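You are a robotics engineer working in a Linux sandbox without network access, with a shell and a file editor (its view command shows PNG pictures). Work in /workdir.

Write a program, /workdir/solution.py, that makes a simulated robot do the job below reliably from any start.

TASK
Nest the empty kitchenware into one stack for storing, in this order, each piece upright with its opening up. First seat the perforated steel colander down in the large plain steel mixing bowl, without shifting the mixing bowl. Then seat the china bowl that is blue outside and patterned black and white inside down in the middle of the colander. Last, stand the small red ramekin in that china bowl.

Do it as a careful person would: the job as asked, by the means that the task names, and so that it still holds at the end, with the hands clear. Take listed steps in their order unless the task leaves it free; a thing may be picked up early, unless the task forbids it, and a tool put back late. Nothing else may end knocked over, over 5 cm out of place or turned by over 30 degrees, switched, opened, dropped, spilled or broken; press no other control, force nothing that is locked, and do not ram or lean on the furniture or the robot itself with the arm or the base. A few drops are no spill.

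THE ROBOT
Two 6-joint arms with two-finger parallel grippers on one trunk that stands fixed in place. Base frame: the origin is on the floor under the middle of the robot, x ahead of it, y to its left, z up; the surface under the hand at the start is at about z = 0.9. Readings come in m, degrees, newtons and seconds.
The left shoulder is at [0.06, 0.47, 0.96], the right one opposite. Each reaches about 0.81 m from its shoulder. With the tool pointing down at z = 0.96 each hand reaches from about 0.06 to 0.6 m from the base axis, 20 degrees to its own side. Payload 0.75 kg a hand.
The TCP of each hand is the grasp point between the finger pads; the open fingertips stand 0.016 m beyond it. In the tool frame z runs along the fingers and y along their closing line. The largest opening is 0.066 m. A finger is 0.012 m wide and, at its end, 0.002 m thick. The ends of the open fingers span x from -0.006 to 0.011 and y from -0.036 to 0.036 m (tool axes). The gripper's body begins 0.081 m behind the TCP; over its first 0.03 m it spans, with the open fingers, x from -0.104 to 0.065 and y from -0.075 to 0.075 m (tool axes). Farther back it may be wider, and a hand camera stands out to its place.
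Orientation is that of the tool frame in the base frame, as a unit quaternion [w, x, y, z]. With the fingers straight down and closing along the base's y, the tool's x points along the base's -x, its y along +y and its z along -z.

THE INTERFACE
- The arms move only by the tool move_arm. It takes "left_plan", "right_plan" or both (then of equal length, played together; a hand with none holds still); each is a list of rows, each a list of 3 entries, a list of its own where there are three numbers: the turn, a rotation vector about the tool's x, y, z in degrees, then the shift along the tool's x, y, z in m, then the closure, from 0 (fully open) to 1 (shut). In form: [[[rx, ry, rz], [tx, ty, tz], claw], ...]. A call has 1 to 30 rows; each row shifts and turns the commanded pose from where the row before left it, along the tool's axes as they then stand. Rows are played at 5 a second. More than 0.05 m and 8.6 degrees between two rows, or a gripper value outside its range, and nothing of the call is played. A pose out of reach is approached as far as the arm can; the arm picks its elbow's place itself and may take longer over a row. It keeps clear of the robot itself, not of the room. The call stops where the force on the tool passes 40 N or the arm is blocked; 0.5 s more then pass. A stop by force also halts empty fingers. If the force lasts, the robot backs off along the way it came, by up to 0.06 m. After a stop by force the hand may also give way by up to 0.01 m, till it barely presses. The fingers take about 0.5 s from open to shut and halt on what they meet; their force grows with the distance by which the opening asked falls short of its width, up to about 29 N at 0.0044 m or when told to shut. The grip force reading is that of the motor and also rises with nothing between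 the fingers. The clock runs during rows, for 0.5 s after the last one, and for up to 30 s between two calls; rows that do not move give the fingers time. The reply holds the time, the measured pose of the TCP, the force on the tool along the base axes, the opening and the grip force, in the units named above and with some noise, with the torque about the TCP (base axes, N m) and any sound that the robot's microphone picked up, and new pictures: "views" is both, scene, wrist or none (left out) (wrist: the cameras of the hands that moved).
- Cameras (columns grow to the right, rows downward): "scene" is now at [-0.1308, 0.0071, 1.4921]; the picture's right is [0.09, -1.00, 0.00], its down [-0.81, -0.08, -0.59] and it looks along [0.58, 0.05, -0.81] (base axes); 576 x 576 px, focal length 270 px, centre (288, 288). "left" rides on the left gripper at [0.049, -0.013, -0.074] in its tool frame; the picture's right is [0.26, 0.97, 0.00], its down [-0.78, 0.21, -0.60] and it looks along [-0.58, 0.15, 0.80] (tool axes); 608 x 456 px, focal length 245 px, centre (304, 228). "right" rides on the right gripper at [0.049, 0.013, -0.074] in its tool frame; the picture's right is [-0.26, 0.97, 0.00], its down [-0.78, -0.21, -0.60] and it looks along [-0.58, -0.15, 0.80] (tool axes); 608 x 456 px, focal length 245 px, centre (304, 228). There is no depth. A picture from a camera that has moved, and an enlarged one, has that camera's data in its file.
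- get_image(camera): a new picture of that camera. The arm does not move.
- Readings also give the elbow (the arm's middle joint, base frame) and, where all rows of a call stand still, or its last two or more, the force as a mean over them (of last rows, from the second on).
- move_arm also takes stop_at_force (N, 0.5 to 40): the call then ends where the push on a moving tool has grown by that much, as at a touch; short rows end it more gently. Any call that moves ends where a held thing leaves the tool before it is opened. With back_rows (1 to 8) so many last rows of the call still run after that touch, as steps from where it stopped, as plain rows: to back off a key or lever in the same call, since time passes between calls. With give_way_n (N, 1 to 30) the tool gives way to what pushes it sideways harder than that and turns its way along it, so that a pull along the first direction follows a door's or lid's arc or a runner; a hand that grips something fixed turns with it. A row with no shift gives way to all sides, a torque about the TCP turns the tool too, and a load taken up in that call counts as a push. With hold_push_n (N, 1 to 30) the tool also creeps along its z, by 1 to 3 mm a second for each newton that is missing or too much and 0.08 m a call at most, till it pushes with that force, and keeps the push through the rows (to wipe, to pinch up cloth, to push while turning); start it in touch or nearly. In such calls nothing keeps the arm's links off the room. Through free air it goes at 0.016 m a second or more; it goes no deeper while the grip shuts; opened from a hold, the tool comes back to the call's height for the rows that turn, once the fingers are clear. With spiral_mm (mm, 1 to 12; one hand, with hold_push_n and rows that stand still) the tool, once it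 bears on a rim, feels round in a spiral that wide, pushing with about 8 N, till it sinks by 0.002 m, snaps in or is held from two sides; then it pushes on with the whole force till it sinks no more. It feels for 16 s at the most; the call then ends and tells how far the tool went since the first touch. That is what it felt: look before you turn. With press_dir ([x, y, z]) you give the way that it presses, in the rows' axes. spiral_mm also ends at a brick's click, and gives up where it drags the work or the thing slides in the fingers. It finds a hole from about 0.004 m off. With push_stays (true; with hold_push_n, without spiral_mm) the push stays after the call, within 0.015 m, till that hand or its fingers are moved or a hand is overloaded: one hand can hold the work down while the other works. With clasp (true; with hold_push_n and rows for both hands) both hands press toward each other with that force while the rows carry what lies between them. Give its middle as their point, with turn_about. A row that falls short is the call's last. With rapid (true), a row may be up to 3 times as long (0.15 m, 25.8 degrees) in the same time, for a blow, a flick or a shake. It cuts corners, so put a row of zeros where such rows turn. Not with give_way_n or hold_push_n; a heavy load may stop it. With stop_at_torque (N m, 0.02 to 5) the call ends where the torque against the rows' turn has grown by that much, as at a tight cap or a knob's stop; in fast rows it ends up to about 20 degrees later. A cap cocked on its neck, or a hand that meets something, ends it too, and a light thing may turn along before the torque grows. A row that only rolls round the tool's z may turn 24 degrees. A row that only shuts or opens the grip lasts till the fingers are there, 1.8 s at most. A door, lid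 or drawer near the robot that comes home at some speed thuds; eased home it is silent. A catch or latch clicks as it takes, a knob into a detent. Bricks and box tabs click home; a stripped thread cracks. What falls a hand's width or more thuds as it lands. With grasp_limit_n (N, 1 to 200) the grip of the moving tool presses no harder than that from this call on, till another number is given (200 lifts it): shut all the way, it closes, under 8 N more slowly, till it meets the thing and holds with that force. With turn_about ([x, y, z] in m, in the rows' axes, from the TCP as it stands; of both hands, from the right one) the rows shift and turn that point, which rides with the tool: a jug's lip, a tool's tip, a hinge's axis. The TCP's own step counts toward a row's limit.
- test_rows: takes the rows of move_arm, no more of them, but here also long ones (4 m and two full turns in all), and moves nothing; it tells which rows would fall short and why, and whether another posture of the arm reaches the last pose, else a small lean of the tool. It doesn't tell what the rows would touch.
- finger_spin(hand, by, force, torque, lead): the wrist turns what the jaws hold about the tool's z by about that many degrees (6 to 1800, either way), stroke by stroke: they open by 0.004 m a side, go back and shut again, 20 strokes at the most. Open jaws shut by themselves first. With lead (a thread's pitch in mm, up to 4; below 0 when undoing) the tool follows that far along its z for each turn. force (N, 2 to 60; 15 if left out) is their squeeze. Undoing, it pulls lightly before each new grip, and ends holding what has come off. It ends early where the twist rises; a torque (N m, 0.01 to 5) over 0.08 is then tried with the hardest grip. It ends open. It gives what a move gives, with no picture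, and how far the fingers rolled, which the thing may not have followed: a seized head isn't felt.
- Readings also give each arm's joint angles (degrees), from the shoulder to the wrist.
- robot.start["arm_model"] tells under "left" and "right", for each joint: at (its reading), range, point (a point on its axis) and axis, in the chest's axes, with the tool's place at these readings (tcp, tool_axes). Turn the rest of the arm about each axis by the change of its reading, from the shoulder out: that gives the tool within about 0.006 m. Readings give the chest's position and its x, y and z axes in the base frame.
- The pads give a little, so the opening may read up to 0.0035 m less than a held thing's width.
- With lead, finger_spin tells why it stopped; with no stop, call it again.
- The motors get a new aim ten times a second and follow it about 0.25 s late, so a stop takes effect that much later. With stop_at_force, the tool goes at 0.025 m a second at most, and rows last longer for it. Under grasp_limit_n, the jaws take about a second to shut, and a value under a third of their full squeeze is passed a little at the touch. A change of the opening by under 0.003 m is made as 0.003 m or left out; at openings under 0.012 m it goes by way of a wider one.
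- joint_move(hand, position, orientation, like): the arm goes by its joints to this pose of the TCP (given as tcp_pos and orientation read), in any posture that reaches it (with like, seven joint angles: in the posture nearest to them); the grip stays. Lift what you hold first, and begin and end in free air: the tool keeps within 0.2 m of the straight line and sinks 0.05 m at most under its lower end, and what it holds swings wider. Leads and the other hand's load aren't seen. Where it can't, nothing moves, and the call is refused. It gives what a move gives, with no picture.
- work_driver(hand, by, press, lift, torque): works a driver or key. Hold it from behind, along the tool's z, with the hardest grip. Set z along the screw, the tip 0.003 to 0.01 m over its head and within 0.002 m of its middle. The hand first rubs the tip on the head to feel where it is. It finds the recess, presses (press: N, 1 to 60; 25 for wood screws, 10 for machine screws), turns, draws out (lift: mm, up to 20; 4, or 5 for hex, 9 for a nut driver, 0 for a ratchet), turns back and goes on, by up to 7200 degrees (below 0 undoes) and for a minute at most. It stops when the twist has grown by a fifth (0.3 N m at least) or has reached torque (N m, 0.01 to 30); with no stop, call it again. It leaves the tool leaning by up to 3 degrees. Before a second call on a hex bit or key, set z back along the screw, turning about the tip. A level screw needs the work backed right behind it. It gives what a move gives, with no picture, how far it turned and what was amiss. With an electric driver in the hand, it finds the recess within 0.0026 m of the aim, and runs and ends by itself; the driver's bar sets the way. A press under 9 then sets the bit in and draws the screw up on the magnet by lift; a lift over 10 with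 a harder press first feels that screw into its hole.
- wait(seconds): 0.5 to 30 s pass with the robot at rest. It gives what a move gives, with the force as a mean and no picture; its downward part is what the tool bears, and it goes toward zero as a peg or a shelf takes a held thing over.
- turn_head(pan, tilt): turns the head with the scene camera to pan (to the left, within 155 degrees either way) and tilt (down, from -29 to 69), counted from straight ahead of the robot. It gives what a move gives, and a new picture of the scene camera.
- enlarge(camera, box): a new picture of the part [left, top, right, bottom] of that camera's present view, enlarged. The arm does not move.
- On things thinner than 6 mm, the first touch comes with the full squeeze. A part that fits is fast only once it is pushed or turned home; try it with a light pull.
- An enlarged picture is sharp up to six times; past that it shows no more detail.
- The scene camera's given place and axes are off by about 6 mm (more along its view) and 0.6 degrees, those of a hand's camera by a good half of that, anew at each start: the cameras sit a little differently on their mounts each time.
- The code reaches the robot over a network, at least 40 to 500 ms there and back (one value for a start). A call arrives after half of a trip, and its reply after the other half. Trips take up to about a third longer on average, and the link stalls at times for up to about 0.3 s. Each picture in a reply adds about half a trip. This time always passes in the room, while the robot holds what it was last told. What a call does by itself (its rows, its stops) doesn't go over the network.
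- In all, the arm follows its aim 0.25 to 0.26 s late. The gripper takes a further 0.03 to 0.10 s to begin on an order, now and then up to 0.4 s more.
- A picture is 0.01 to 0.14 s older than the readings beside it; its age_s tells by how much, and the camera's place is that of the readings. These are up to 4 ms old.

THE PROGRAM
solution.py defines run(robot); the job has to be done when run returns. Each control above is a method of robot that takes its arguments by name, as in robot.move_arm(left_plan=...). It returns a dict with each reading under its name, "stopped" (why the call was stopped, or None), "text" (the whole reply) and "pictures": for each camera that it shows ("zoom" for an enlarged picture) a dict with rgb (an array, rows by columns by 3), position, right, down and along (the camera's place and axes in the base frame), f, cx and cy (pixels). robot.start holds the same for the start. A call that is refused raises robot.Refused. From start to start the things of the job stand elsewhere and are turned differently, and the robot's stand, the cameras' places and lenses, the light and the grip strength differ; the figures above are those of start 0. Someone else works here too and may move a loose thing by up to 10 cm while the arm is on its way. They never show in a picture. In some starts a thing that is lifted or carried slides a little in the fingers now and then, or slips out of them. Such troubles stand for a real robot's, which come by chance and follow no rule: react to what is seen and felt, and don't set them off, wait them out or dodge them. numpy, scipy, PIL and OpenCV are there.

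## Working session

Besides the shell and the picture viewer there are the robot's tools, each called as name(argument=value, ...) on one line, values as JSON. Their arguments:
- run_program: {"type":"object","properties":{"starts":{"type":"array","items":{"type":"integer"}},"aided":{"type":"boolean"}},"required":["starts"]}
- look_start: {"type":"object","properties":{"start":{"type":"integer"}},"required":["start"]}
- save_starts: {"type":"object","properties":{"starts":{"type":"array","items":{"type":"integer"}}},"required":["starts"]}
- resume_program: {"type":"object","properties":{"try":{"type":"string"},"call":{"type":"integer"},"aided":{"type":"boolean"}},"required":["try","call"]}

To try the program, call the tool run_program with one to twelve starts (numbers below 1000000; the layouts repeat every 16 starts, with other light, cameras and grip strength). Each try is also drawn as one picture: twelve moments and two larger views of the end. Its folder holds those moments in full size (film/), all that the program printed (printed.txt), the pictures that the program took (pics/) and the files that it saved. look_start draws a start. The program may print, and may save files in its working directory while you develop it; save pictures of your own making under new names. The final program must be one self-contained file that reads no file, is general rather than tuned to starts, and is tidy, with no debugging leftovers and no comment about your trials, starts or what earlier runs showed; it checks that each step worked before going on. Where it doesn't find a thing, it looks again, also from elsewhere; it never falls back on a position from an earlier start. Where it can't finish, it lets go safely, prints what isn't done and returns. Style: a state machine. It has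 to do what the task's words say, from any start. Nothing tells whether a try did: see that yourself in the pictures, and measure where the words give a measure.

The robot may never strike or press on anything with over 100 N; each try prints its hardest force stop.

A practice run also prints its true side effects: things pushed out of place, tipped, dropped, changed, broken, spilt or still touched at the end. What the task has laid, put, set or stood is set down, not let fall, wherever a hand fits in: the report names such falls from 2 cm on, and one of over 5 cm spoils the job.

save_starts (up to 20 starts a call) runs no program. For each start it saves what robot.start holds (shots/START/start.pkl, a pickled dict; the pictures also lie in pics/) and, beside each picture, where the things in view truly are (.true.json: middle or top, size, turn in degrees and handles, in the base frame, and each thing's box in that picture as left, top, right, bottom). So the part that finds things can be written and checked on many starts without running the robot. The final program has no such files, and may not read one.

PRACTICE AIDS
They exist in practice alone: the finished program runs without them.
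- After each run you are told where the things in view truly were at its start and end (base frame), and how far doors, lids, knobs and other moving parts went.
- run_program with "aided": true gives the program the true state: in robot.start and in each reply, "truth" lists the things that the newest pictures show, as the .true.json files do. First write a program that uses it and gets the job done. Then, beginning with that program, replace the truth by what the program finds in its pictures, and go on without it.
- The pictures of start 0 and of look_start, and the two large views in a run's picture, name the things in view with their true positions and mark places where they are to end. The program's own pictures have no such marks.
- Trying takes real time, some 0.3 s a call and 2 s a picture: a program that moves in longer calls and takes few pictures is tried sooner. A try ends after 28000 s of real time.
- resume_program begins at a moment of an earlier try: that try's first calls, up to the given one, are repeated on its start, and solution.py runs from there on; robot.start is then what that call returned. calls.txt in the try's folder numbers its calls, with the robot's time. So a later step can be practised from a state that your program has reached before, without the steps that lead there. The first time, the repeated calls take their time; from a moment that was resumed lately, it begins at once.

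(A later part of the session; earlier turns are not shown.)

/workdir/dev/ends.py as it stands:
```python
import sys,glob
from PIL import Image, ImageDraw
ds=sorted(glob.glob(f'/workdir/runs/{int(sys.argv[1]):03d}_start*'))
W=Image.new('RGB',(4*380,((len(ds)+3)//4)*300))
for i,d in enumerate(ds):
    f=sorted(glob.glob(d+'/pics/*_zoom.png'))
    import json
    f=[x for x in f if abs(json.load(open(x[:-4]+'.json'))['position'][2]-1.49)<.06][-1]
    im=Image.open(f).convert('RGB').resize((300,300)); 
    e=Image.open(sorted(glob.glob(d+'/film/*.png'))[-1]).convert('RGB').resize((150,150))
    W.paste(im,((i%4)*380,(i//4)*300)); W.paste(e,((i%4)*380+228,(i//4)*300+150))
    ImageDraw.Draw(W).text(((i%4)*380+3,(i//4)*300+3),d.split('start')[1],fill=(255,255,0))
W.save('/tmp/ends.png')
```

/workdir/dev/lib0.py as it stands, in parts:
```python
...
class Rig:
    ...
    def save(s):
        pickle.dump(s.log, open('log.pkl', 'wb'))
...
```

run_program(starts=[1036,1037,1038,1039,1040,1041,1042,1043,1044,1045,1046,1047])

```text
start 1036: the program ran to its end; ended at 232 s after 140 calls; force stops 0; side effects: none; picture: runs/044_start1036/film.png
truly, at the start (base frame, m): colander middle [0.46, 0.28, 0.962], turned -90.0 degrees; steel mixing bowl middle [0.45, 0.0, 0.962], turned -90.0 degrees; serving bowl middle [0.448, -0.295, 0.937], turned -179.0 degrees; ramekin middle [0.696, -0.283, 0.923], turned 78.0 degrees; hot plate knob middle [0.62, 0.487, 0.942], turned to -90.0 degrees (shut -90.0, open 90.0); tea towel middle [0.415, 0.811, 0.903], its own corners [[0.315, 0.684, 0.901], [0.321, 0.684, 0.903], [0.32, 0.692, 0.904], [0.317, 0.695, 0.907]], 26% lying open
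truly, at the end (base frame, m): colander middle [0.452, -0.004, 0.974], turned -84.0 degrees; steel mixing bowl middle [0.452, -0.004, 0.962], turned -89.0 degrees; serving bowl middle [0.453, -0.003, 0.971], turned 133.0 degrees; ramekin middle [0.452, -0.003, 0.963], turned 127.0 degrees; pork rind middle [0.605, -0.475, 0.946], turned -73.0 degrees; pork rind middle [0.631, -0.476, 0.957], turned -104.0 degrees; hot plate knob middle [0.62, 0.487, 0.942], turned to -90.0 degrees (shut -90.0, open 90.0); pork rind middle [0.631, -0.485, 0.939], turned -68.0 degrees; pork rind middle [0.637, -0.517, 0.931], turned -36.0 degrees; pork rind middle [0.65, -0.529, 0.95], turned -49.0 degrees; pork rind middle [0.654, -0.442, 0.945], turned -147.0 degrees; pork rind middle [0.654, -0.465, 0.933], turned -166.0 degrees; pork rind middle [0.671, -0.493, 0.958], turned 22.0 degrees; pork rind middle [0.663, -0.508, 0.941], turned -25.0 degrees; pork rind middle [0.669, -0.48, 0.941], turned 174.0 degrees; large glass bowl middle [0.665, -0.475, 0.938], turned -90.0 degrees
truly, parts that move: hot plate knob turns from -90 (shut) to 90 (open) degrees: -90 at the start, -90 to -90 on the way, -90 at the end; left table drawer slides from 0 (shut) to 340 (open) mm: 0 at the start, 0 to 0 on the way, 0 at the end; blender speed dial turns from -60 (shut) to 60 (open) degrees: -60 at the start, -60 to -60 on the way, -60 at the end; middle table drawer slides from 0 (shut) to 340 (open) mm: 0 at the start, 0 to 0 on the way, 0 at the end; blender pulse button slides from 0 (shut) to 3 (open) mm: -0 at the start, -0 to -0 on the way, -0 at the end
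china bowl: a move ended early: stopped in row 11 (right hand): the held thing left the tool; the commanded pose is now the measured one
All pieces are nested.

start 1037: the program ran to its end; ended at 274 s after 151 calls; force stops 0; side effects: none; picture: runs/044_start1037/film.png
truly, at the start (base frame, m): colander middle [0.41, 0.28, 0.962], turned -90.0 degrees; steel mixing bowl middle [0.4, 0.0, 0.962], turned -90.0 degrees; serving bowl middle [0.379, -0.328, 0.937], turned 103.0 degrees; ramekin middle [0.568, -0.256, 0.923], turned -26.0 degrees; hot plate knob middle [0.57, 0.487, 0.942], turned to -90.0 degrees (shut -90.0, open 90.0); tea towel middle [0.365, 0.811, 0.903], its own corners [[0.265, 0.684, 0.901], [0.271, 0.684, 0.903], [0.27, 0.692, 0.904], [0.267, 0.695, 0.907]], 26% lying open; left table drawer middle [0.449, 0.59, 0.765], slid to 0.0 (shut 0.0, open 0.34); saucepan middle [0.664, 0.598, 1.032], turned 142.0 degrees
truly, at the end (base frame, m): colander middle [0.4, 0.0, 0.974], turned -78.0 degrees; steel mixing bowl middle [0.4, 0.0, 0.962], turned -89.0 degrees; serving bowl middle [0.403, 0.003, 0.971], turned 69.0 degrees; ramekin middle [0.403, 0.004, 0.962], turned 1.0 degrees; pork rind middle [0.555, -0.475, 0.946], turned -73.0 degrees; pork rind middle [0.581, -0.476, 0.957], turned -104.0 degrees; hot plate knob middle [0.57, 0.487, 0.942], turned to -90.0 degrees (shut -90.0, open 90.0); pork rind middle [0.581, -0.485, 0.939], turned -68.0 degrees; pork rind middle [0.586, -0.43, 0.934], turned -150.0 degrees; pork rind middle [0.587, -0.517, 0.931], turned -36.0 degrees; pork rind middle [0.6, -0.529, 0.95], turned -49.0 degrees; pork rind middle [0.604, -0.442, 0.945], turned -147.0 degrees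; pork rind middle [0.608, -0.417, 0.948], turned -142.0 degrees; pork rind middle [0.604, -0.465, 0.933], turned -166.0 degrees; pork rind middle [0.621, -0.493, 0.958], turned 22.0 degrees; pork rind middle [0.613, -0.508, 0.941], turned -25.0 degrees
truly, parts that move: hot plate knob turns from -90 (shut) to 90 (open) degrees: -90 at the start, -90 to -90 on the way, -90 at the end; left table drawer slides from 0 (shut) to 340 (open) mm: 0 at the start, 0 to 0 on the way, 0 at the end; blender speed dial turns from -60 (shut) to 60 (open) degrees: -60 at the start, -60 to -60 on the way, -60 at the end; blender pulse button slides from 0 (shut) to 3 (open) mm: -0 at the start, -0 to -0 on the way, -0 at the end; middle table drawer slides from 0 (shut) to 340 (open) mm: 0 at the start, 0 to 0 on the way, 0 at the end; right table drawer slides from 0 (shut) to 340 (open) mm: 0 at the start, 0 to 0 on the way, 0 at the end
china bowl: a move ended early: stopped in row 11 (right hand): the held thing left the tool; the commanded pose is now the measured one
china bowl: a move ended early: stopped in row 9 (right hand): the held thing left the tool; the commanded pose is now the measured one
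All pieces are nested.

start 1038: the program ran to its end; ended at 197 s after 133 calls; force stops 0; side effects: none; picture: runs/044_start1038/film.png
truly, at the start (base frame, m): colander middle [0.51, 0.28, 0.962], turned -90.0 degrees; steel mixing bowl middle [0.5, 0.0, 0.962], turned -90.0 degrees; serving bowl middle [0.444, -0.284, 0.937], turned 2.0 degrees; ramekin middle [0.647, -0.232, 0.923], turned -31.0 degrees; hot plate knob middle [0.67, 0.487, 0.942], turned to -90.0 degrees (shut -90.0, open 90.0); pork rind middle [0.681, -0.476, 0.957], turned -104.0 degrees; pork rind middle [0.681, -0.485, 0.939], turned -68.0 degrees
truly, at the end (base frame, m): colander middle [0.5, 0.0, 0.974], turned -89.0 degrees; steel mixing bowl middle [0.5, 0.0, 0.962], turned -90.0 degrees; serving bowl middle [0.502, -0.002, 0.971], turned -72.0 degrees; ramekin middle [0.502, -0.002, 0.963], turned 17.0 degrees; pork rind middle [0.681, -0.476, 0.957], turned -104.0 degrees; hot plate knob middle [0.67, 0.487, 0.942], turned to -90.0 degrees (shut -90.0, open 90.0); pork rind middle [0.681, -0.485, 0.939], turned -68.0 degrees
truly, parts that move: hot plate knob turns from -90 (shut) to 90 (open) degrees: -90 at the start, -90 to -90 on the way, -90 at the end; left table drawer slides from 0 (shut) to 340 (open) mm: 0 at the start, 0 to 0 on the way, 0 at the end; blender speed dial turns from -60 (shut) to 60 (open) degrees: -60 at the start, -60 to -60 on the way, -60 at the end; blender pulse button slides from 0 (shut) to 3 (open) mm: -0 at the start, -0 to -0 on the way, -0 at the end; middle table drawer slides from 0 (shut) to 340 (open) mm: 0 at the start, 0 to 0 on the way, 0 at the end; right table drawer slides from 0 (shut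) to 340 (open) mm: 0 at the start, 0 to 0 on the way, 0 at the end
ramekin: a move ended early: stopped in row 7 (right hand): the held thing left the tool; the commanded pose is now the measured one
All pieces are nested.

start 1039: the program ran to its end; ended at 281 s after 159 calls; force stops 0; side effects: mixing bowl was pushed out of place; picture: runs/044_start1039/film.png
truly, at the start (base frame, m): colander middle [0.41, 0.23, 0.962], turned -90.0 degrees; steel mixing bowl middle [0.4, -0.05, 0.962], turned -90.0 degrees; serving bowl middle [0.298, -0.351, 0.937], turned -89.0 degrees; ramekin middle [0.528, -0.313, 0.923], turned 131.0 degrees; hot plate knob middle [0.57, 0.437, 0.942], turned to -90.0 degrees (shut -90.0, open 90.0); tea towel middle [0.365, 0.761, 0.903], its own corners [[0.265, 0.634, 0.901], [0.271, 0.634, 0.903], [0.27, 0.642, 0.904], [0.267, 0.645, 0.907]], 26% lying open; left table drawer middle [0.449, 0.54, 0.765], slid to 0.0 (shut 0.0, open 0.34); saucepan middle [0.664, 0.548, 1.032], turned 142.0 degrees
truly, at the end (base frame, m): colander middle [0.426, 0.067, 0.974], turned -73.0 degrees; steel mixing bowl middle [0.426, 0.067, 0.962], turned -87.0 degrees; serving bowl middle [0.421, 0.066, 0.971], turned -148.0 degrees; ramekin middle [0.422, 0.067, 0.962], turned 110.0 degrees; pork rind middle [0.555, -0.525, 0.946], turned -73.0 degrees; pork rind middle [0.581, -0.526, 0.957], turned -104.0 degrees; hot plate knob middle [0.57, 0.437, 0.942], turned to -90.0 degrees (shut -90.0, open 90.0); pork rind middle [0.581, -0.535, 0.939], turned -68.0 degrees; pork rind middle [0.604, -0.492, 0.945], turned -147.0 degrees; pork rind middle [0.608, -0.467, 0.948], turned -142.0 degrees; pork rind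 middle [0.587, -0.567, 0.931], turned -36.0 degrees; pork rind middle [0.6, -0.579, 0.95], turned -49.0 degrees; pork rind middle [0.604, -0.515, 0.933], turned -166.0 degrees; pork rind middle [0.621, -0.543, 0.958], turned 22.0 degrees; pork rind middle [0.613, -0.558, 0.941], turned -25.0 degrees; pork rind middle [0.619, -0.53, 0.941], turned 174.0 degrees
truly, parts that move: hot plate knob turns from -90 (shut) to 90 (open) degrees: -90 at the start, -90 to -90 on the way, -90 at the end; left table drawer slides from 0 (shut) to 340 (open) mm: 0 at the start, 0 to 0 on the way, 0 at the end; blender speed dial turns from -60 (shut) to 60 (open) degrees: -60 at the start, -60 to -60 on the way, -60 at the end; blender pulse button slides from 0 (shut) to 3 (open) mm: -0 at the start, -0 to -0 on the way, -0 at the end; middle table drawer slides from 0 (shut) to 340 (open) mm: 0 at the start, 0 to 0 on the way, 0 at the end; right table drawer slides from 0 (shut) to 340 (open) mm: 0 at the start, 0 to 0 on the way, 0 at the end
china bowl: it does not show over the stack
The stack is not where it was.
china bowl: it does not show in the stack
All pieces are nested.

start 1040: the program ran to its end; ended at 176 s after 116 calls; force stops 0; side effects: none; picture: runs/044_start1040/film.png
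truly, at the start (base frame, m): colander middle [0.41, 0.33, 0.962], turned -90.0 degrees; steel mixing bowl middle [0.4, 0.05, 0.962], turned -90.0 degrees; serving bowl middle [0.4, -0.253, 0.937], turned 10.0 degrees; ramekin middle [0.607, -0.244, 0.923], turned -14.0 degrees; pork rind middle [0.555, -0.425, 0.946], turned -72.0 degrees; pork rind middle [0.581, -0.426, 0.957], turned -104.0 degrees; hot plate knob middle [0.57, 0.537, 0.942], turned to -90.0 degrees (shut -90.0, open 90.0); pork rind middle [0.567, -0.41, 0.932], turned -95.0 degrees; pork rind middle [0.581, -0.435, 0.939], turned -68.0 degrees; pork rind middle [0.6, -0.479, 0.95], turned -49.0 degrees; pork rind middle [0.587, -0.467, 0.931], turned -36.0 degrees; pork rind middle [0.586, -0.38, 0.934], turned -150.0 degrees; pork rind middle [0.621, -0.443, 0.958], turned 22.0 degrees; pork rind middle [0.604, -0.391, 0.945], turned -147.0 degrees; pork rind middle [0.614, -0.458, 0.941], turned -25.0 degrees; pork rind middle [0.604, -0.414, 0.933], turned -166.0 degrees
truly, at the end (base frame, m): colander middle [0.401, 0.049, 0.974], turned -78.0 degrees; steel mixing bowl middle [0.4, 0.049, 0.962], turned -89.0 degrees; serving bowl middle [0.405, 0.05, 0.971], turned -42.0 degrees; ramekin middle [0.406, 0.051, 0.962], turned -8.0 degrees; pork rind middle [0.581, -0.426, 0.957], turned -104.0 degrees; hot plate knob middle [0.57, 0.537, 0.942], turned to -90.0 degrees (shut -90.0, open 90.0); pork rind middle [0.6, -0.479, 0.95], turned -49.0 degrees; pork rind middle [0.587, -0.467, 0.931], turned -36.0 degrees; pork rind middle [0.621, -0.443, 0.958], turned 22.0 degrees; pork rind middle [0.604, -0.391, 0.945], turned -147.0 degrees; pork rind middle [0.614, -0.458, 0.941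], turned -25.0 degrees; pork rind middle [0.619, -0.43, 0.941], turned 174.0 degrees; large glass bowl middle [0.615, -0.425, 0.938], turned -90.0 degrees; pork rind middle [0.634, -0.478, 0.949], turned -23.0 degrees; pork rind middle [0.638, -0.404, 0.944], turned 141.0 degrees; pork rind middle [0.649, -0.448, 0.943], turned 63.0 degrees
truly, parts that move: hot plate knob turns from -90 (shut) to 90 (open) degrees: -90 at the start, -90 to -90 on the way, -90 at the end; left table drawer slides from 0 (shut) to 340 (open) mm: 0 at the start, 0 to 0 on the way, 0 at the end; blender speed dial turns from -60 (shut) to 60 (open) degrees: -60 at the start, -60 to -60 on the way, -60 at the end; blender pulse button slides from 0 (shut) to 3 (open) mm: -0 at the start, -0 to -0 on the way, -0 at the end; middle table drawer slides from 0 (shut) to 340 (open) mm: 0 at the start, 0 to 0 on the way, 0 at the end; right table drawer slides from 0 (shut) to 340 (open) mm: 0 at the start, 0 to 0 on the way, 0 at the end
All pieces are nested.

start 1041: the program ran to its end; ended at 171 s after 132 calls; force stops 0; side effects: none; picture: runs/044_start1041/film.png
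truly, at the start (base frame, m): colander middle [0.41, 0.23, 0.962], turned -90.0 degrees; steel mixing bowl middle [0.33, -0.093, 0.962], turned -88.0 degrees; serving bowl middle [0.335, -0.44, 0.937], turned 129.0 degrees; ramekin middle [0.558, -0.306, 0.923], turned -91.0 degrees; hot plate knob middle [0.57, 0.437, 0.942], turned to -90.0 degrees (shut -90.0, open 90.0); tea towel middle [0.365, 0.761, 0.903], its own corners [[0.265, 0.634, 0.901], [0.271, 0.634, 0.903], [0.27, 0.642, 0.904], [0.267, 0.645, 0.907]], 26% lying open; left table drawer middle [0.449, 0.54, 0.765], slid to 0.0 (shut 0.0, open 0.34); saucepan middle [0.664, 0.548, 1.032], turned 142.0 degrees
truly, at the end (base frame, m): colander middle [0.33, -0.092, 0.974], turned -95.0 degrees; steel mixing bowl middle [0.33, -0.092, 0.962], turned -89.0 degrees; serving bowl middle [0.328, -0.091, 0.971], turned 96.0 degrees; ramekin middle [0.327, -0.091, 0.963], turned -31.0 degrees; pork rind middle [0.555, -0.525, 0.946], turned -72.0 degrees; pork rind middle [0.581, -0.526, 0.957], turned -104.0 degrees; hot plate knob middle [0.57, 0.437, 0.942], turned to -90.0 degrees (shut -90.0, open 90.0); pork rind middle [0.581, -0.535, 0.939], turned -68.0 degrees; pork rind middle [0.604, -0.491, 0.945], turned -147.0 degrees; pork rind middle [0.608, -0.467, 0.948], turned -142.0 degrees; pork rind middle [0.587, -0.567, 0.931], turned -36.0 degrees; pork rind middle [0.6, -0.579, 0.95], turned -49.0 degrees; pork rind middle [0.604, -0.514, 0.933], turned -166.0 degrees; pork rind middle [0.621, -0.543, 0.958], turned 22.0 degrees; pork rind middle [0.614, -0.558, 0.941], turned -25.0 degrees; pork rind middle [0.619, -0.53, 0.941], turned 174.0 degrees
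truly, parts that move: hot plate knob turns from -90 (shut) to 90 (open) degrees: -90 at the start, -90 to -90 on the way, -90 at the end; left table drawer slides from 0 (shut) to 340 (open) mm: 0 at the start, 0 to 0 on the way, 0 at the end; blender speed dial turns from -60 (shut) to 60 (open) degrees: -60 at the start, -60 to -60 on the way, -60 at the end; blender pulse button slides from 0 (shut) to 3 (open) mm: -0 at the start, -0 to -0 on the way, -0 at the end; middle table drawer slides from 0 (shut) to 340 (open) mm: 0 at the start, 0 to 0 on the way, 0 at the end; right table drawer slides from 0 (shut) to 340 (open) mm: 0 at the start, 0 to 0 on the way, 0 at the end
All pieces are nested.

start 1042: the program ran to its end; ended at 159 s after 113 calls; force stops 0; side effects: none; picture: runs/044_start1042/film.png
truly, at the start (base frame, m): colander middle [0.46, 0.33, 0.962], turned -90.0 degrees; steel mixing bowl middle [0.45, 0.05, 0.962], turned -90.0 degrees; serving bowl middle [0.371, -0.272, 0.937], turned -124.0 degrees; ramekin middle [0.709, -0.175, 0.923], turned -62.0 degrees; pork rind middle [0.605, -0.425, 0.946], turned -72.0 degrees; pork rind middle [0.631, -0.426, 0.957], turned -104.0 degrees; hot plate knob middle [0.62, 0.537, 0.942], turned to -90.0 degrees (shut -90.0, open 90.0); pork rind middle [0.631, -0.435, 0.939], turned -68.0 degrees; pork rind middle [0.65, -0.479, 0.95], turned -49.0 degrees; pork rind middle [0.636, -0.38, 0.934], turned -150.0 degrees; pork rind middle [0.654, -0.391, 0.945], turned -147.0 degrees; pork rind middle [0.671, -0.443, 0.958], turned 22.0 degrees; pork rind middle [0.664, -0.458, 0.941], turned -25.0 degrees; pork rind middle [0.654, -0.414, 0.933], turned -166.0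 degrees; pork rind middle [0.658, -0.367, 0.948], turned -142.0 degrees; pork rind middle [0.669, -0.43, 0.941], turned 174.0 degrees
truly, at the end (base frame, m): colander middle [0.45, 0.05, 0.974], turned -76.0 degrees; steel mixing bowl middle [0.45, 0.05, 0.962], turned -89.0 degrees; serving bowl middle [0.454, 0.052, 0.971], turned 158.0 degrees; ramekin middle [0.453, 0.053, 0.962], turned -42.0 degrees; pork rind middle [0.631, -0.426, 0.957], turned -104.0 degrees; hot plate knob middle [0.62, 0.537, 0.942], turned to -90.0 degrees (shut -90.0, open 90.0); pork rind middle [0.65, -0.479, 0.95], turned -49.0 degrees; pork rind middle [0.654, -0.391, 0.945], turned -147.0 degrees; pork rind middle [0.671, -0.443, 0.958], turned 22.0 degrees; pork rind middle [0.664, -0.458, 0.941], turned -25.0 degrees; pork rind middle [0.669, -0.43, 0.941], turned 174.0 degrees; large glass bowl middle [0.665, -0.425, 0.938], turned -90.0 degrees; pork rind middle [0.684, -0.478, 0.949], turned -23.0 degrees; pork rind middle [0.688, -0.404, 0.944], turned 141.0 degrees; right table drawer middle [0.499, -0.54, 0.765], slid to 0.0 (shut 0.0, open 0.34)
truly, parts that move: hot plate knob turns from -90 (shut) to 90 (open) degrees: -90 at the start, -90 to -90 on the way, -90 at the end; left table drawer slides from 0 (shut) to 340 (open) mm: 0 at the start, 0 to 0 on the way, 0 at the end; blender speed dial turns from -60 (shut) to 60 (open) degrees: -60 at the start, -60 to -60 on the way, -60 at the end; blender pulse button slides from 0 (shut) to 3 (open) mm: -0 at the start, -0 to -0 on the way, -0 at the end; middle table drawer slides from 0 (shut) to 340 (open) mm: 0 at the start, 0 to 0 on the way, 0 at the end; right table drawer slides from 0 (shut) to 340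 (open) mm: 0 at the start, 0 to 0 on the way, 0 at the end
All pieces are nested.

start 1043: the program ran to its end; ended at 266 s after 144 calls; force stops 0; side effects: none; picture: runs/044_start1043/film.png
truly, at the start (base frame, m): colander middle [0.41, 0.23, 0.962], turned -90.0 degrees; steel mixing bowl middle [0.39, -0.089, 0.962], turned -88.0 degrees; serving bowl middle [0.337, -0.354, 0.937], turned 8.0 degrees; ramekin middle [0.607, -0.339, 0.923], turned -39.0 degrees; hot plate knob middle [0.57, 0.437, 0.942], turned to -90.0 degrees (shut -90.0, open 90.0); tea towel middle [0.365, 0.761, 0.903], its own corners [[0.265, 0.634, 0.901], [0.271, 0.634, 0.903], [0.27, 0.642, 0.904], [0.267, 0.645, 0.907]], 26% lying open; left table drawer middle [0.449, 0.54, 0.765], slid to 0.0 (shut 0.0, open 0.34); saucepan middle [0.664, 0.548, 1.032], turned 142.0 degrees; pork rind middle [0.608, -0.467, 0.948], turned -142.0 degrees; pork rind middle [0.581, -0.526, 0.957], turned -104.0 degrees
truly, at the end (base frame, m): colander middle [0.391, -0.091, 0.974], turned -26.0 degrees; steel mixing bowl middle [0.391, -0.091, 0.962], turned -87.0 degrees; serving bowl middle [0.39, -0.092, 0.971], turned -27.0 degrees; ramekin middle [0.389, -0.092, 0.962], turned -1.0 degrees; pork rind middle [0.555, -0.525, 0.946], turned -73.0 degrees; pork rind middle [0.581, -0.526, 0.957], turned -104.0 degrees; hot plate knob middle [0.57, 0.437, 0.942], turned to -90.0 degrees (shut -90.0, open 90.0); pork rind middle [0.581, -0.535, 0.939], turned -68.0 degrees; pork rind middle [0.604, -0.492, 0.945], turned -147.0 degrees; pork rind middle [0.608, -0.467, 0.948], turned -142.0 degrees; pork rind middle [0.587, -0.567, 0.931], turned -36.0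 degrees; pork rind middle [0.6, -0.579, 0.95], turned -49.0 degrees; pork rind middle [0.604, -0.515, 0.933], turned -166.0 degrees; pork rind middle [0.621, -0.543, 0.958], turned 22.0 degrees; pork rind middle [0.613, -0.558, 0.941], turned -25.0 degrees; pork rind middle [0.619, -0.53, 0.941], turned 174.0 degrees
truly, parts that move: hot plate knob turns from -90 (shut) to 90 (open) degrees: -90 at the start, -90 to -90 on the way, -90 at the end; left table drawer slides from 0 (shut) to 340 (open) mm: 0 at the start, 0 to 0 on the way, 0 at the end; blender speed dial turns from -60 (shut) to 60 (open) degrees: -60 at the start, -60 to -60 on the way, -60 at the end; blender pulse button slides from 0 (shut) to 3 (open) mm: -0 at the start, -0 to -0 on the way, -0 at the end; middle table drawer slides from 0 (shut) to 340 (open) mm: 0 at the start, 0 to 0 on the way, 0 at the end; right table drawer slides from 0 (shut) to 340 (open) mm: 0 at the start, 0 to 0 on the way, 0 at the end
colander: a move ended early: stopped in row 9 (left hand): the held thing left the tool; the commanded pose is now the measured one
All pieces are nested.

start 1044: the program ran to its end; ended at 148 s after 113 calls; force stops 0; side effects: none; picture: runs/044_start1044/film.png
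truly, at the start (base frame, m): colander middle [0.424, 0.349, 0.962], turned 7.0 degrees; steel mixing bowl middle [0.37, 0.062, 0.962], turned 178.0 degrees; serving bowl middle [0.34, -0.226, 0.937], turned 39.0 degrees; ramekin middle [0.579, -0.126, 0.923], turned 40.0 degrees; pork rind middle [0.555, -0.375, 0.946], turned -72.0 degrees; pork rind middle [0.581, -0.376, 0.957], turned -104.0 degrees; pork rind middle [0.6, -0.429, 0.95], turned -49.0 degrees; pork rind middle [0.581, -0.385, 0.939], turned -68.0 degrees; hot plate knob middle [0.57, 0.587, 0.942], turned to -90.0 degrees (shut -90.0, open 90.0); pork rind middle [0.587, -0.417, 0.931], turned -36.0 degrees; pork rind middle [0.614, -0.408, 0.941], turned -25.0 degrees; pork rind middle [0.621, -0.393, 0.958], turned 22.0 degrees; pork rind middle [0.604, -0.341, 0.945], turned -147.0 degrees; pork rind middle [0.619, -0.38, 0.941], turned 174.0 degrees; pork rind middle [0.634, -0.428, 0.949], turned -23.0 degrees; large glass bowl middle [0.615, -0.375, 0.938], turned -90.0 degrees
truly, at the end (base frame, m): colander middle [0.372, 0.063, 0.974], turned 35.0 degrees; steel mixing bowl middle [0.372, 0.063, 0.962], turned 176.0 degrees; serving bowl middle [0.372, 0.067, 0.971], turned 27.0 degrees; ramekin middle [0.373, 0.066, 0.963], turned 59.0 degrees; pork rind middle [0.581, -0.376, 0.957], turned -104.0 degrees; pork rind middle [0.6, -0.429, 0.95], turned -49.0 degrees; pork rind middle [0.587, -0.417, 0.931], turned -36.0 degrees; hot plate knob middle [0.57, 0.587, 0.942], turned to -90.0 degrees (shut -90.0, open 90.0); pork rind middle [0.621, -0.393, 0.958], turned 22.0 degrees; pork rind middle [0.604, -0.341, 0.945], turned -147.0 degrees; pork rind middle [0.619, -0.38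, 0.941], turned 174.0 degrees; pork rind middle [0.634, -0.428, 0.949], turned -23.0 degrees; large glass bowl middle [0.615, -0.375, 0.938], turned -90.0 degrees; pork rind middle [0.608, -0.317, 0.948], turned -142.0 degrees; corn tortilla middle [0.596, -0.601, 0.906], its own corners [[0.543, -0.548, 0.906], [0.543, -0.654, 0.906], [0.649, -0.654, 0.906], [0.649, -0.548, 0.906]], 100% lying open; corn tortilla middle [0.595, -0.614, 0.908], its own corners [[0.521, -0.604, 0.908], [0.585, -0.688, 0.907], [0.67, -0.625, 0.908], [0.605, -0.539, 0.908]], 100% lying open
truly, parts that move: hot plate knob turns from -90 (shut) to 90 (open) degrees: -90 at the start, -90 to -90 on the way, -90 at the end; left table drawer slides from 0 (shut) to 340 (open) mm: 0 at the start, 0 to 0 on the way, 0 at the end; blender speed dial turns from -60 (shut) to 60 (open) degrees: -60 at the start, -60 to -60 on the way, -60 at the end; middle table drawer slides from 0 (shut) to 340 (open) mm: 0 at the start, 0 to 0 on the way, 0 at the end; blender pulse button slides from 0 (shut) to 3 (open) mm: -0 at the start, -0 to -0 on the way, -0 at the end; right table drawer slides from 0 (shut) to 340 (open) mm: 0 at the start, 0 to 0 on the way, 0 at the end
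All pieces are nested.

start 1045: the program ran to its end; ended at 241 s after 135 calls; force stops 0; side effects: none; picture: runs/044_start1045/film.png
truly, at the start (base frame, m): colander middle [0.41, 0.28, 0.962], turned -90.0 degrees; steel mixing bowl middle [0.4, 0.0, 0.962], turned -90.0 degrees; serving bowl middle [0.326, -0.28, 0.937], turned -119.0 degrees; ramekin middle [0.603, -0.296, 0.923], turned 146.0 degrees; hot plate knob middle [0.57, 0.487, 0.942], turned to -90.0 degrees (shut -90.0, open 90.0); tea towel middle [0.365, 0.811, 0.903], its own corners [[0.265, 0.684, 0.901], [0.271, 0.684, 0.903], [0.27, 0.692, 0.904], [0.267, 0.695, 0.907]], 26% lying open; left table drawer middle [0.449, 0.59, 0.765], slid to 0.0 (shut 0.0, open 0.34); saucepan middle [0.664, 0.598, 1.032], turned 142.0 degrees; blender pulse button middle [0.603, -0.03, 0.949], slid to -0.0 (shut 0.0, open 0.003)
truly, at the end (base frame, m): colander middle [0.398, 0.0, 0.974], turned -74.0 degrees; steel mixing bowl middle [0.398, 0.0, 0.962], turned -87.0 degrees; serving bowl middle [0.398, 0.004, 0.971], turned -151.0 degrees; ramekin middle [0.398, 0.005, 0.963], turned 164.0 degrees; pork rind middle [0.555, -0.475, 0.946], turned -73.0 degrees; pork rind middle [0.581, -0.476, 0.957], turned -104.0 degrees; hot plate knob middle [0.57, 0.487, 0.942], turned to -90.0 degrees (shut -90.0, open 90.0); pork rind middle [0.581, -0.485, 0.939], turned -68.0 degrees; pork rind middle [0.586, -0.43, 0.934], turned -150.0 degrees; pork rind middle [0.587, -0.517, 0.931], turned -36.0 degrees; pork rind middle [0.6, -0.529, 0.95], turned -49.0 degrees; pork rind middle [0.604, -0.442, 0.945], turned -147.0 degrees; pork rind middle [0.608, -0.417, 0.948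], turned -142.0 degrees; pork rind middle [0.604, -0.465, 0.933], turned -166.0 degrees; pork rind middle [0.621, -0.493, 0.958], turned 22.0 degrees; pork rind middle [0.613, -0.508, 0.941], turned -25.0 degrees
truly, parts that move: hot plate knob turns from -90 (shut) to 90 (open) degrees: -90 at the start, -90 to -90 on the way, -90 at the end; left table drawer slides from 0 (shut) to 340 (open) mm: 0 at the start, 0 to 0 on the way, 0 at the end; blender pulse button slides from 0 (shut) to 3 (open) mm: -0 at the start, -0 to -0 on the way, -0 at the end; right table drawer slides from 0 (shut) to 340 (open) mm: 0 at the start, 0 to 0 on the way, 0 at the end; blender speed dial turns from -60 (shut) to 60 (open) degrees: -60 at the start, -60 to -60 on the way, -60 at the end; middle table drawer slides from 0 (shut) to 340 (open) mm: 0 at the start, 0 to 0 on the way, 0 at the end
ramekin: a move ended early: stopped in row 11 (right hand): the held thing left the tool; the commanded pose is now the measured one
All pieces are nested.

start 1046: the program ran to its end; ended at 191 s after 114 calls; force stops 0; side effects: none; picture: runs/044_start1046/film.png
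truly, at the start (base frame, m): colander middle [0.41, 0.18, 0.962], turned -90.0 degrees; steel mixing bowl middle [0.4, -0.1, 0.962], turned -90.0 degrees; serving bowl middle [0.368, -0.43, 0.937], turned 78.0 degrees; ramekin middle [0.668, -0.308, 0.923], turned -177.0 degrees; hot plate knob middle [0.57, 0.387, 0.942], turned to -90.0 degrees (shut -90.0, open 90.0); tea towel middle [0.365, 0.711, 0.903], its own corners [[0.265, 0.584, 0.901], [0.271, 0.584, 0.903], [0.27, 0.592, 0.904], [0.267, 0.595, 0.907]], 26% lying open; left table drawer middle [0.449, 0.49, 0.765], slid to 0.0 (shut 0.0, open 0.34); saucepan middle [0.664, 0.498, 1.032], turned 142.0 degrees; blender pulse button middle [0.603, -0.13, 0.949], slid to -0.0 (shut 0.0, open 0.003); blender lid middle [0.695, -0.099, 1.248], turned 89.0 degrees; clear filler cap middle [0.695, -0.098, 1.245], turned 89.0 degrees; blender jar middle [0.695, -0.111, 1.138], turned 89.0 degrees
truly, at the end (base frame, m): colander middle [0.401, -0.1, 0.974], turned -73.0 degrees; steel mixing bowl middle [0.401, -0.1, 0.962], turned -90.0 degrees; serving bowl middle [0.396, -0.103, 0.971], turned 48.0 degrees; ramekin middle [0.394, -0.103, 0.963], turned -101.0 degrees; hot plate knob middle [0.57, 0.387, 0.942], turned to -90.0 degrees (shut -90.0, open 90.0); tea towel middle [0.365, 0.711, 0.903], its own corners [[0.265, 0.584, 0.901], [0.271, 0.584, 0.903], [0.27, 0.592, 0.904], [0.267, 0.595, 0.907]], 26% lying open; pork rind middle [0.581, -0.576, 0.957], turned -104.0 degrees; pork rind middle [0.586, -0.53, 0.934], turned -150.0 degrees; pork rind middle [0.608, -0.517, 0.948], turned -142.0 degrees; pork rind middle [0.604, -0.542, 0.945], turned -147.0 degrees; pork rind middle [0.604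, -0.565, 0.933], turned -166.0 degrees; pork rind middle [0.587, -0.617, 0.931], turned -36.0 degrees; pork rind middle [0.621, -0.593, 0.958], turned 22.0 degrees; pork rind middle [0.6, -0.629, 0.95], turned -49.0 degrees; large glass bowl middle [0.615, -0.575, 0.938], turned -90.0 degrees; pork rind middle [0.619, -0.58, 0.941], turned 174.0 degrees
truly, parts that move: hot plate knob turns from -90 (shut) to 90 (open) degrees: -90 at the start, -90 to -90 on the way, -90 at the end; left table drawer slides from 0 (shut) to 340 (open) mm: 0 at the start, 0 to 0 on the way, 0 at the end; blender pulse button slides from 0 (shut) to 3 (open) mm: -0 at the start, -0 to -0 on the way, -0 at the end; blender speed dial turns from -60 (shut) to 60 (open) degrees: -60 at the start, -60 to -60 on the way, -60 at the end; middle table drawer slides from 0 (shut) to 340 (open) mm: 0 at the start, 0 to 0 on the way, 0 at the end; right table drawer slides from 0 (shut) to 340 (open) mm: 0 at the start, 0 to 0 on the way, 0 at the end
All pieces are nested.

start 1047: the program ran to its end; ended at 238 s after 147 calls; force stops 0; side effects: none; picture: runs/044_start1047/film.png
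truly, at the start (base frame, m): colander middle [0.46, 0.23, 0.962], turned -90.0 degrees; steel mixing bowl middle [0.398, -0.125, 0.962], turned -174.0 degrees; serving bowl middle [0.365, -0.418, 0.937], turned -7.0 degrees; ramekin middle [0.634, -0.264, 0.923], turned 123.0 degrees; hot plate knob middle [0.62, 0.437, 0.942], turned to -90.0 degrees (shut -90.0, open 90.0); tea towel middle [0.415, 0.761, 0.903], its own corners [[0.315, 0.634, 0.901], [0.321, 0.634, 0.903], [0.32, 0.642, 0.904], [0.317, 0.645, 0.907]], 26% lying open; left table drawer middle [0.499, 0.54, 0.765], slid to 0.0 (shut 0.0, open 0.34)
truly, at the end (base frame, m): colander middle [0.399, -0.125, 0.974], turned -62.0 degrees; steel mixing bowl middle [0.399, -0.126, 0.962], turned -173.0 degrees; serving bowl middle [0.402, -0.123, 0.971], turned -36.0 degrees; ramekin middle [0.402, -0.124, 0.963], turned 157.0 degrees; pork rind middle [0.605, -0.525, 0.946], turned -73.0 degrees; pork rind middle [0.631, -0.526, 0.957], turned -104.0 degrees; hot plate knob middle [0.62, 0.437, 0.942], turned to -90.0 degrees (shut -90.0, open 90.0); pork rind middle [0.631, -0.535, 0.939], turned -68.0 degrees; tea towel middle [0.415, 0.761, 0.903], its own corners [[0.315, 0.634, 0.901], [0.321, 0.634, 0.903], [0.32, 0.642, 0.904], [0.317, 0.645, 0.907]], 26% lying open; pork rind middle [0.654, -0.492, 0.945], turned -147.0 degrees; pork rind middle [0.658, -0.467, 0.948], turned -142.0 degrees; pork rind middle [0.637, -0.567, 0.931], turned -36.0 degrees; pork rind middle [0.654, -0.515, 0.933], turned -166.0 degrees; pork rind middle [0.65, -0.579, 0.95], turned -49.0 degrees; pork rind middle [0.671, -0.543, 0.958], turned 22.0 degrees; pork rind middle [0.663, -0.558, 0.941], turned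 -25.0 degrees
truly, parts that move: hot plate knob turns from -90 (shut) to 90 (open) degrees: -90 at the start, -90 to -90 on the way, -90 at the end; left table drawer slides from 0 (shut) to 340 (open) mm: 0 at the start, 0 to 0 on the way, 0 at the end; blender speed dial turns from -60 (shut) to 60 (open) degrees: -60 at the start, -60 to -60 on the way, -60 at the end; blender pulse button slides from 0 (shut) to 3 (open) mm: -0 at the start, -0 to -0 on the way, -0 at the end; middle table drawer slides from 0 (shut) to 340 (open) mm: 0 at the start, 0 to 0 on the way, 0 at the end; right table drawer slides from 0 (shut) to 340 (open) mm: 0 at the start, 0 to 0 on the way, 0 at the end
colander: it is not where it was
All pieces are nested.
```

```bash
cd /workdir && diff solution.py dev/solution_v4.py && echo same; ls runs/044_start1039 runs/044_start1039/pics runs/044_start1039/film; cat runs/044_start1039/printed.txt; cat runs/044_start1039/calls.txt | cut -c1-200
```

```text
same
runs/044_start1039:
calls.txt
film
film.png
pics
printed.txt
solution.py

runs/044_start1039/film:
00_0s.png
01_16s.png
02_36s.png
03_61s.png
04_79s.png
05_100s.png
06_129s.png
07_141s.png
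08_167s.png
09_207s.png
10_225s.png
11_281s.png

runs/044_start1039/pics:
000_left.json
000_left.png
000_right.json
000_right.png
000_scene.json
000_scene.png
002_scene.json
002_scene.png
003_zoom.json
003_zoom.png
004_zoom.json
004_zoom.png
005_scene.json
005_scene.png
006_zoom.json
006_zoom.png
007_scene.json
007_scene.png
008_zoom.json
008_zoom.png
010_right.json
010_right.png
012_zoom.json
012_zoom.png
014_left.json
014_left.png
021_left.json
021_left.png
024_left.json
024_left.png
025_zoom.json
025_zoom.png
026_zoom.json
026_zoom.png
028_zoom.json
028_zoom.png
030_zoom.json
030_zoom.png
032_zoom.json
032_zoom.png
033_zoom.json
033_zoom.png
036_zoom.json
036_zoom.png
037_zoom.json
037_zoom.png
039_zoom.json
039_zoom.png
040_zoom.json
040_zoom.png
043_zoom.json
043_zoom.png
044_zoom.json
044_zoom.png
053_zoom.json
053_zoom.png
054_zoom.json
054_zoom.png
057_scene.json
057_scene.png
058_zoom.json
058_zoom.png
059_scene.json
059_scene.png
060_zoom.json
060_zoom.png
063_left.json
063_left.png
064_zoom.json
064_zoom.png
066_right.json
066_right.png
073_right.json
073_right.png
075_right.json
075_right.png
077_zoom.json
077_zoom.png
078_zoom.json
078_zoom.png
079_zoom.json
079_zoom.png
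091_scene.json
091_scene.png
092_zoom.json
092_zoom.png
093_scene.json
093_scene.png
094_zoom.json
094_zoom.png
095_scene.json
095_scene.png
096_zoom.json
096_zoom.png
097_scene.json
097_scene.png
098_zoom.json
098_zoom.png
099_scene.json
099_scene.png
100_zoom.json
100_zoom.png
102_left.json
102_left.png
103_zoom.json
103_zoom.png
106_right.json
106_right.png
112_right.json
112_right.png
114_right.json
114_right.png
115_zoom.json
115_zoom.png
116_zoom.json
116_zoom.png
119_zoom.json
119_zoom.png
120_zoom.json
120_zoom.png
122_zoom.json
122_zoom.png
123_zoom.json
123_zoom.png
125_zoom.json
125_zoom.png
126_zoom.json
126_zoom.png
129_zoom.json
129_zoom.png
130_zoom.json
130_zoom.png
136_zoom.json
136_zoom.png
137_zoom.json
137_zoom.png
139_scene.json
139_scene.png
140_zoom.json
140_zoom.png
141_zoom.json
141_zoom.png
142_scene.json
142_scene.png
143_zoom.json
143_zoom.png
144_scene.json
144_scene.png
145_zoom.json
145_zoom.png
147_left.json
147_left.png
148_zoom.json
148_zoom.png
151_right.json
151_right.png
156_right.json
156_right.png
159_right.json
159_right.png
160_zoom.json
160_zoom.png
161_zoom.json
161_zoom.png
163_zoom.json
163_zoom.png
164_zoom.json
164_zoom.png
166_zoom.json
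166_zoom.png
167_zoom.json
167_zoom.png
170_zoom.json
170_zoom.png
171_zoom.json
171_zoom.png
173_zoom.json
173_zoom.png
174_zoom.json
174_zoom.png
176_zoom.json
176_zoom.png
177_zoom.json
177_zoom.png
183_zoom.json
183_zoom.png
184_zoom.json
184_zoom.png
china bowl: it does not show over the stack
The stack is not where it was.
china bowl: it does not show in the stack
All pieces are nested.
1 2.9 s move_arm
2 4.4 s turn_head
3 5.5 s enlarge
4 6.3 s enlarge
5 8.0 s turn_head
6 9.1 s enlarge
7 10.8 s turn_head
8 11.4 s enlarge
9 15.8 s move_arm
10 16.2 s get_image
11 16.9 s enlarge
12 20.0 s move_arm
13 20.4 s get_image
14 23.4 s move_arm
15 25.0 s move_arm
16 27.1 s move_arm
17 30.8 s move_arm
18 31.2 s get_image
19 35.8 s move_arm
20 36.2 s get_image
21 37.0 s enlarge
22 37.5 s enlarge
23 40.5 s move_arm
24 40.9 s enlarge
25 41.5 s enlarge
26 44.5 s move_arm
27 44.9 s enlarge
28 45.4 s enlarge
29 48.3 s move_arm
30 48.7 s enlarge
31 49.2 s enlarge
32 51.7 s move_arm
33 52.1 s enlarge
34 52.6 s enlarge
35 54.9 s move_arm
36 55.3 s enlarge
37 55.8 s enlarge
38 58.7 s move_arm
39 60.6 s move_arm
40 62.6 s move_arm
41 65.1 s move_arm
42 66.6 s move_arm
43 70.1 s move_arm
44 70.5 s enlarge
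45 71.0 s enlarge
46 74.9 s move_arm
47 76.2 s turn_head
48 77.3 s enlarge
49 78.9 s turn_head
50 79.5 s enlarge
51 84.6 s move_arm
52 84.9 s get_image
53 85.6 s enlarge
54 88.8 s move_arm
55 89.2 s get_image
56 91.7 s move_arm
57 93.4 s move_arm
58 95.5 s move_arm
59 99.8 s move_arm
60 100.2 s get_image
61 104.9 s move_arm
62 105.3 s get_image
63 106.0 s enlarge
64 106.5 s enlarge
65 107.4 s enlarge
66 113.2 s move_arm
67 118.3 s move_arm
68 122.0 s move_arm
69 124.2 s move_arm
70 126.8 s move_arm
71 129.4 s move_arm
72 131.5 s move_arm
73 134.8 s move_arm
74 136.1 s turn_head
75 136.7 s enlarge
76 138.5 s turn_head
77 139.6 s enlarge
78 141.2 s turn_head
79 141.8 s enlarge
80 143.5 s turn_head
81 144.2 s enlarge
82 145.9 s turn_head
83 146.5 s enlarge
84 151.5 s move_arm
85 151.9 s get_image
86 152.6 s enlarge
87 156.0 s move_arm
88 156.4 s get_image
89 159.2 s move_arm
90 160.6 s move_arm
91 162.7 s move_arm
92 167.0 s move_arm
93 167.4 s get_image
94 173.6 s move_arm
95 174.0 s get_image
96 174.7 s enlarge
97 175.3 s enlarge
98 178.2 s move_arm
99 178.5 s enlarge
100 179.1 s enlarge
101 181.9 s move_arm
102 182.3 s enlarge
103 182.9 s enlarge
104 185.8 s move_arm
105 186.2 s enlarge
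106 186.7 s enlarge
107 189.4 s move_arm
108 189.7 s enlarge
109 190.3 s enlarge
110 193.1 s move_arm
111 195.6 s move_arm
112 197.5 s move_arm
113 201.1 s move_arm
114 201.5 s enlarge
115 202.1 s enlarge
116 205.6 s move_arm
117 207.0 s turn_head
118 207.5 s enlarge
119 208.4 s enlarge
120 210.2 s turn_head
121 211.6 s enlarge
122 213.3 s turn_head
123 213.9 s enlarge
124 219.2 s move_arm
125 219.6 s get_image
126 220.3 s enlarge
127 225.3 s move_arm
128 225.7 s get_image
129 228.1 s move_arm
130 230.0 s move_arm
131 232.2 s move_arm
132 236.4 s move_arm
133 236.7 s get_image
134 242.6 s move_arm
135 242.9 s get_image
136 243.8 s enlarge
137 244.3 s enlarge
138 247.7 s move_arm
139 248.0 s enlarge
140 248.6 s enlarge
141 251.7 s move_arm
142 252.1 s enlarge
143 252.7 s enlarge
144 255.6 s move_arm
145 256.0 s enlarge
146 256.6 s enlarge
147 259.3 s move_arm
148 259.6 s enlarge
149 260.2 s enlarge
150 262.7 s move_arm
151 263.1 s enlarge
152 263.6 s enlarge
153 266.6 s move_arm
154 269.1 s move_arm
155 271.5 s move_arm
156 276.0 s move_arm
157 276.4 s enlarge
158 277.0 s enlarge
159 280.8 s move_arm
```

View /workdir/runs/044_start1039/film.png

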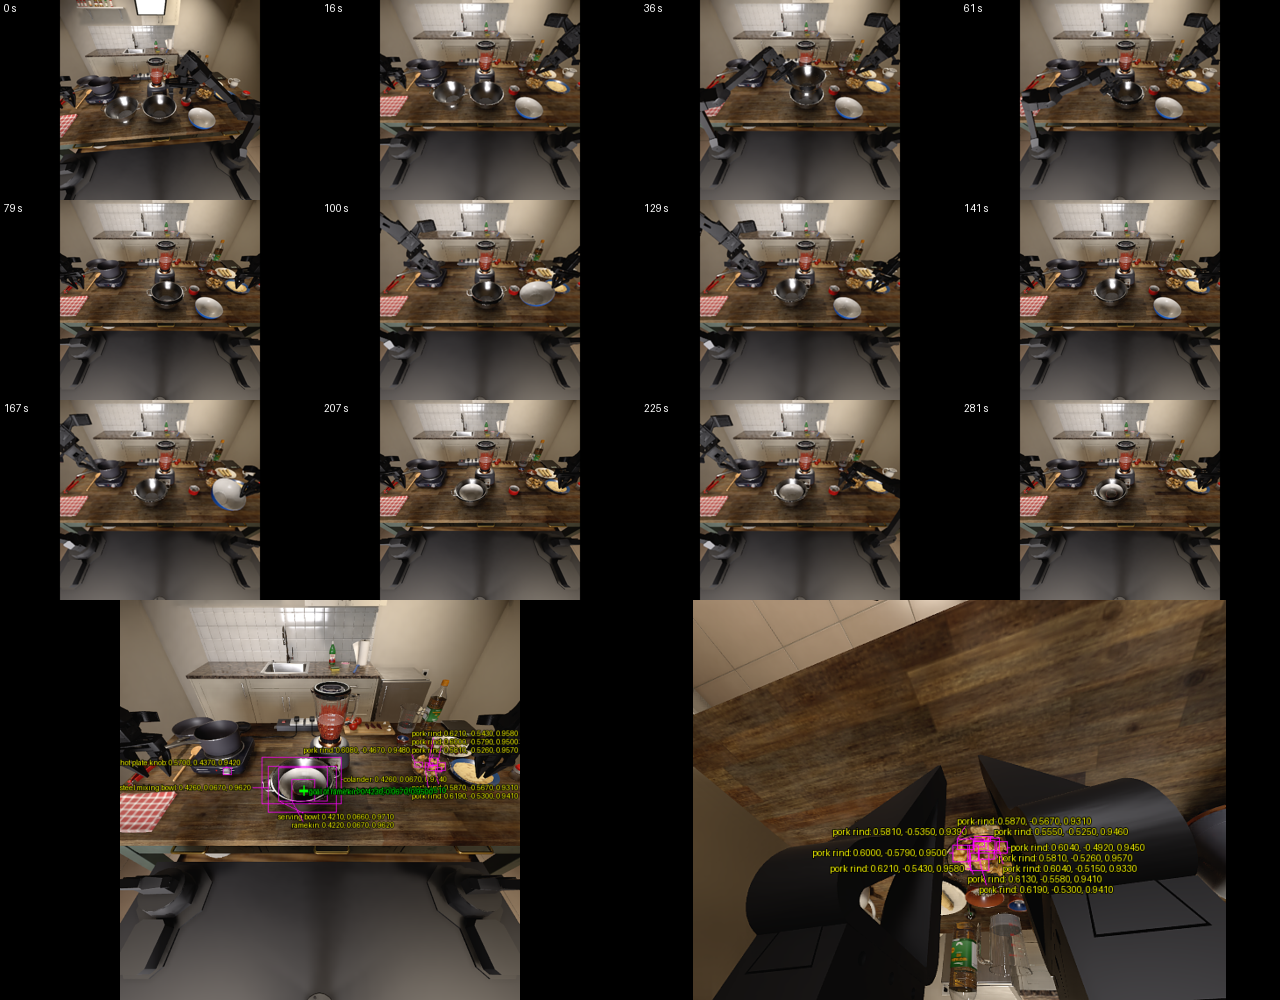

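```bash
cd /workdir/runs/044_start1039 && python3 -c "
from PIL import Image, ImageDraw
names=['066_right','073_right','075_right','077_zoom','078_zoom','079_zoom','112_right','114_right']
W,H=480,400
m=Image.new('RGB',(W*4,H*2))
for i,n in enumerate(names):
    im=Image.open(f'pics/{n}.png').convert('RGB'); im.thumbnail((W,H))
    ImageDraw.Draw(im).text((5,5),n,fill=(255,255,0))
    m.paste(im,((i%4)*W,(i//4)*H))
m.save('/tmp/m1039.png')
"; cd /workdir; python3 dev/ends.py 44
```

```text
(no output)
```

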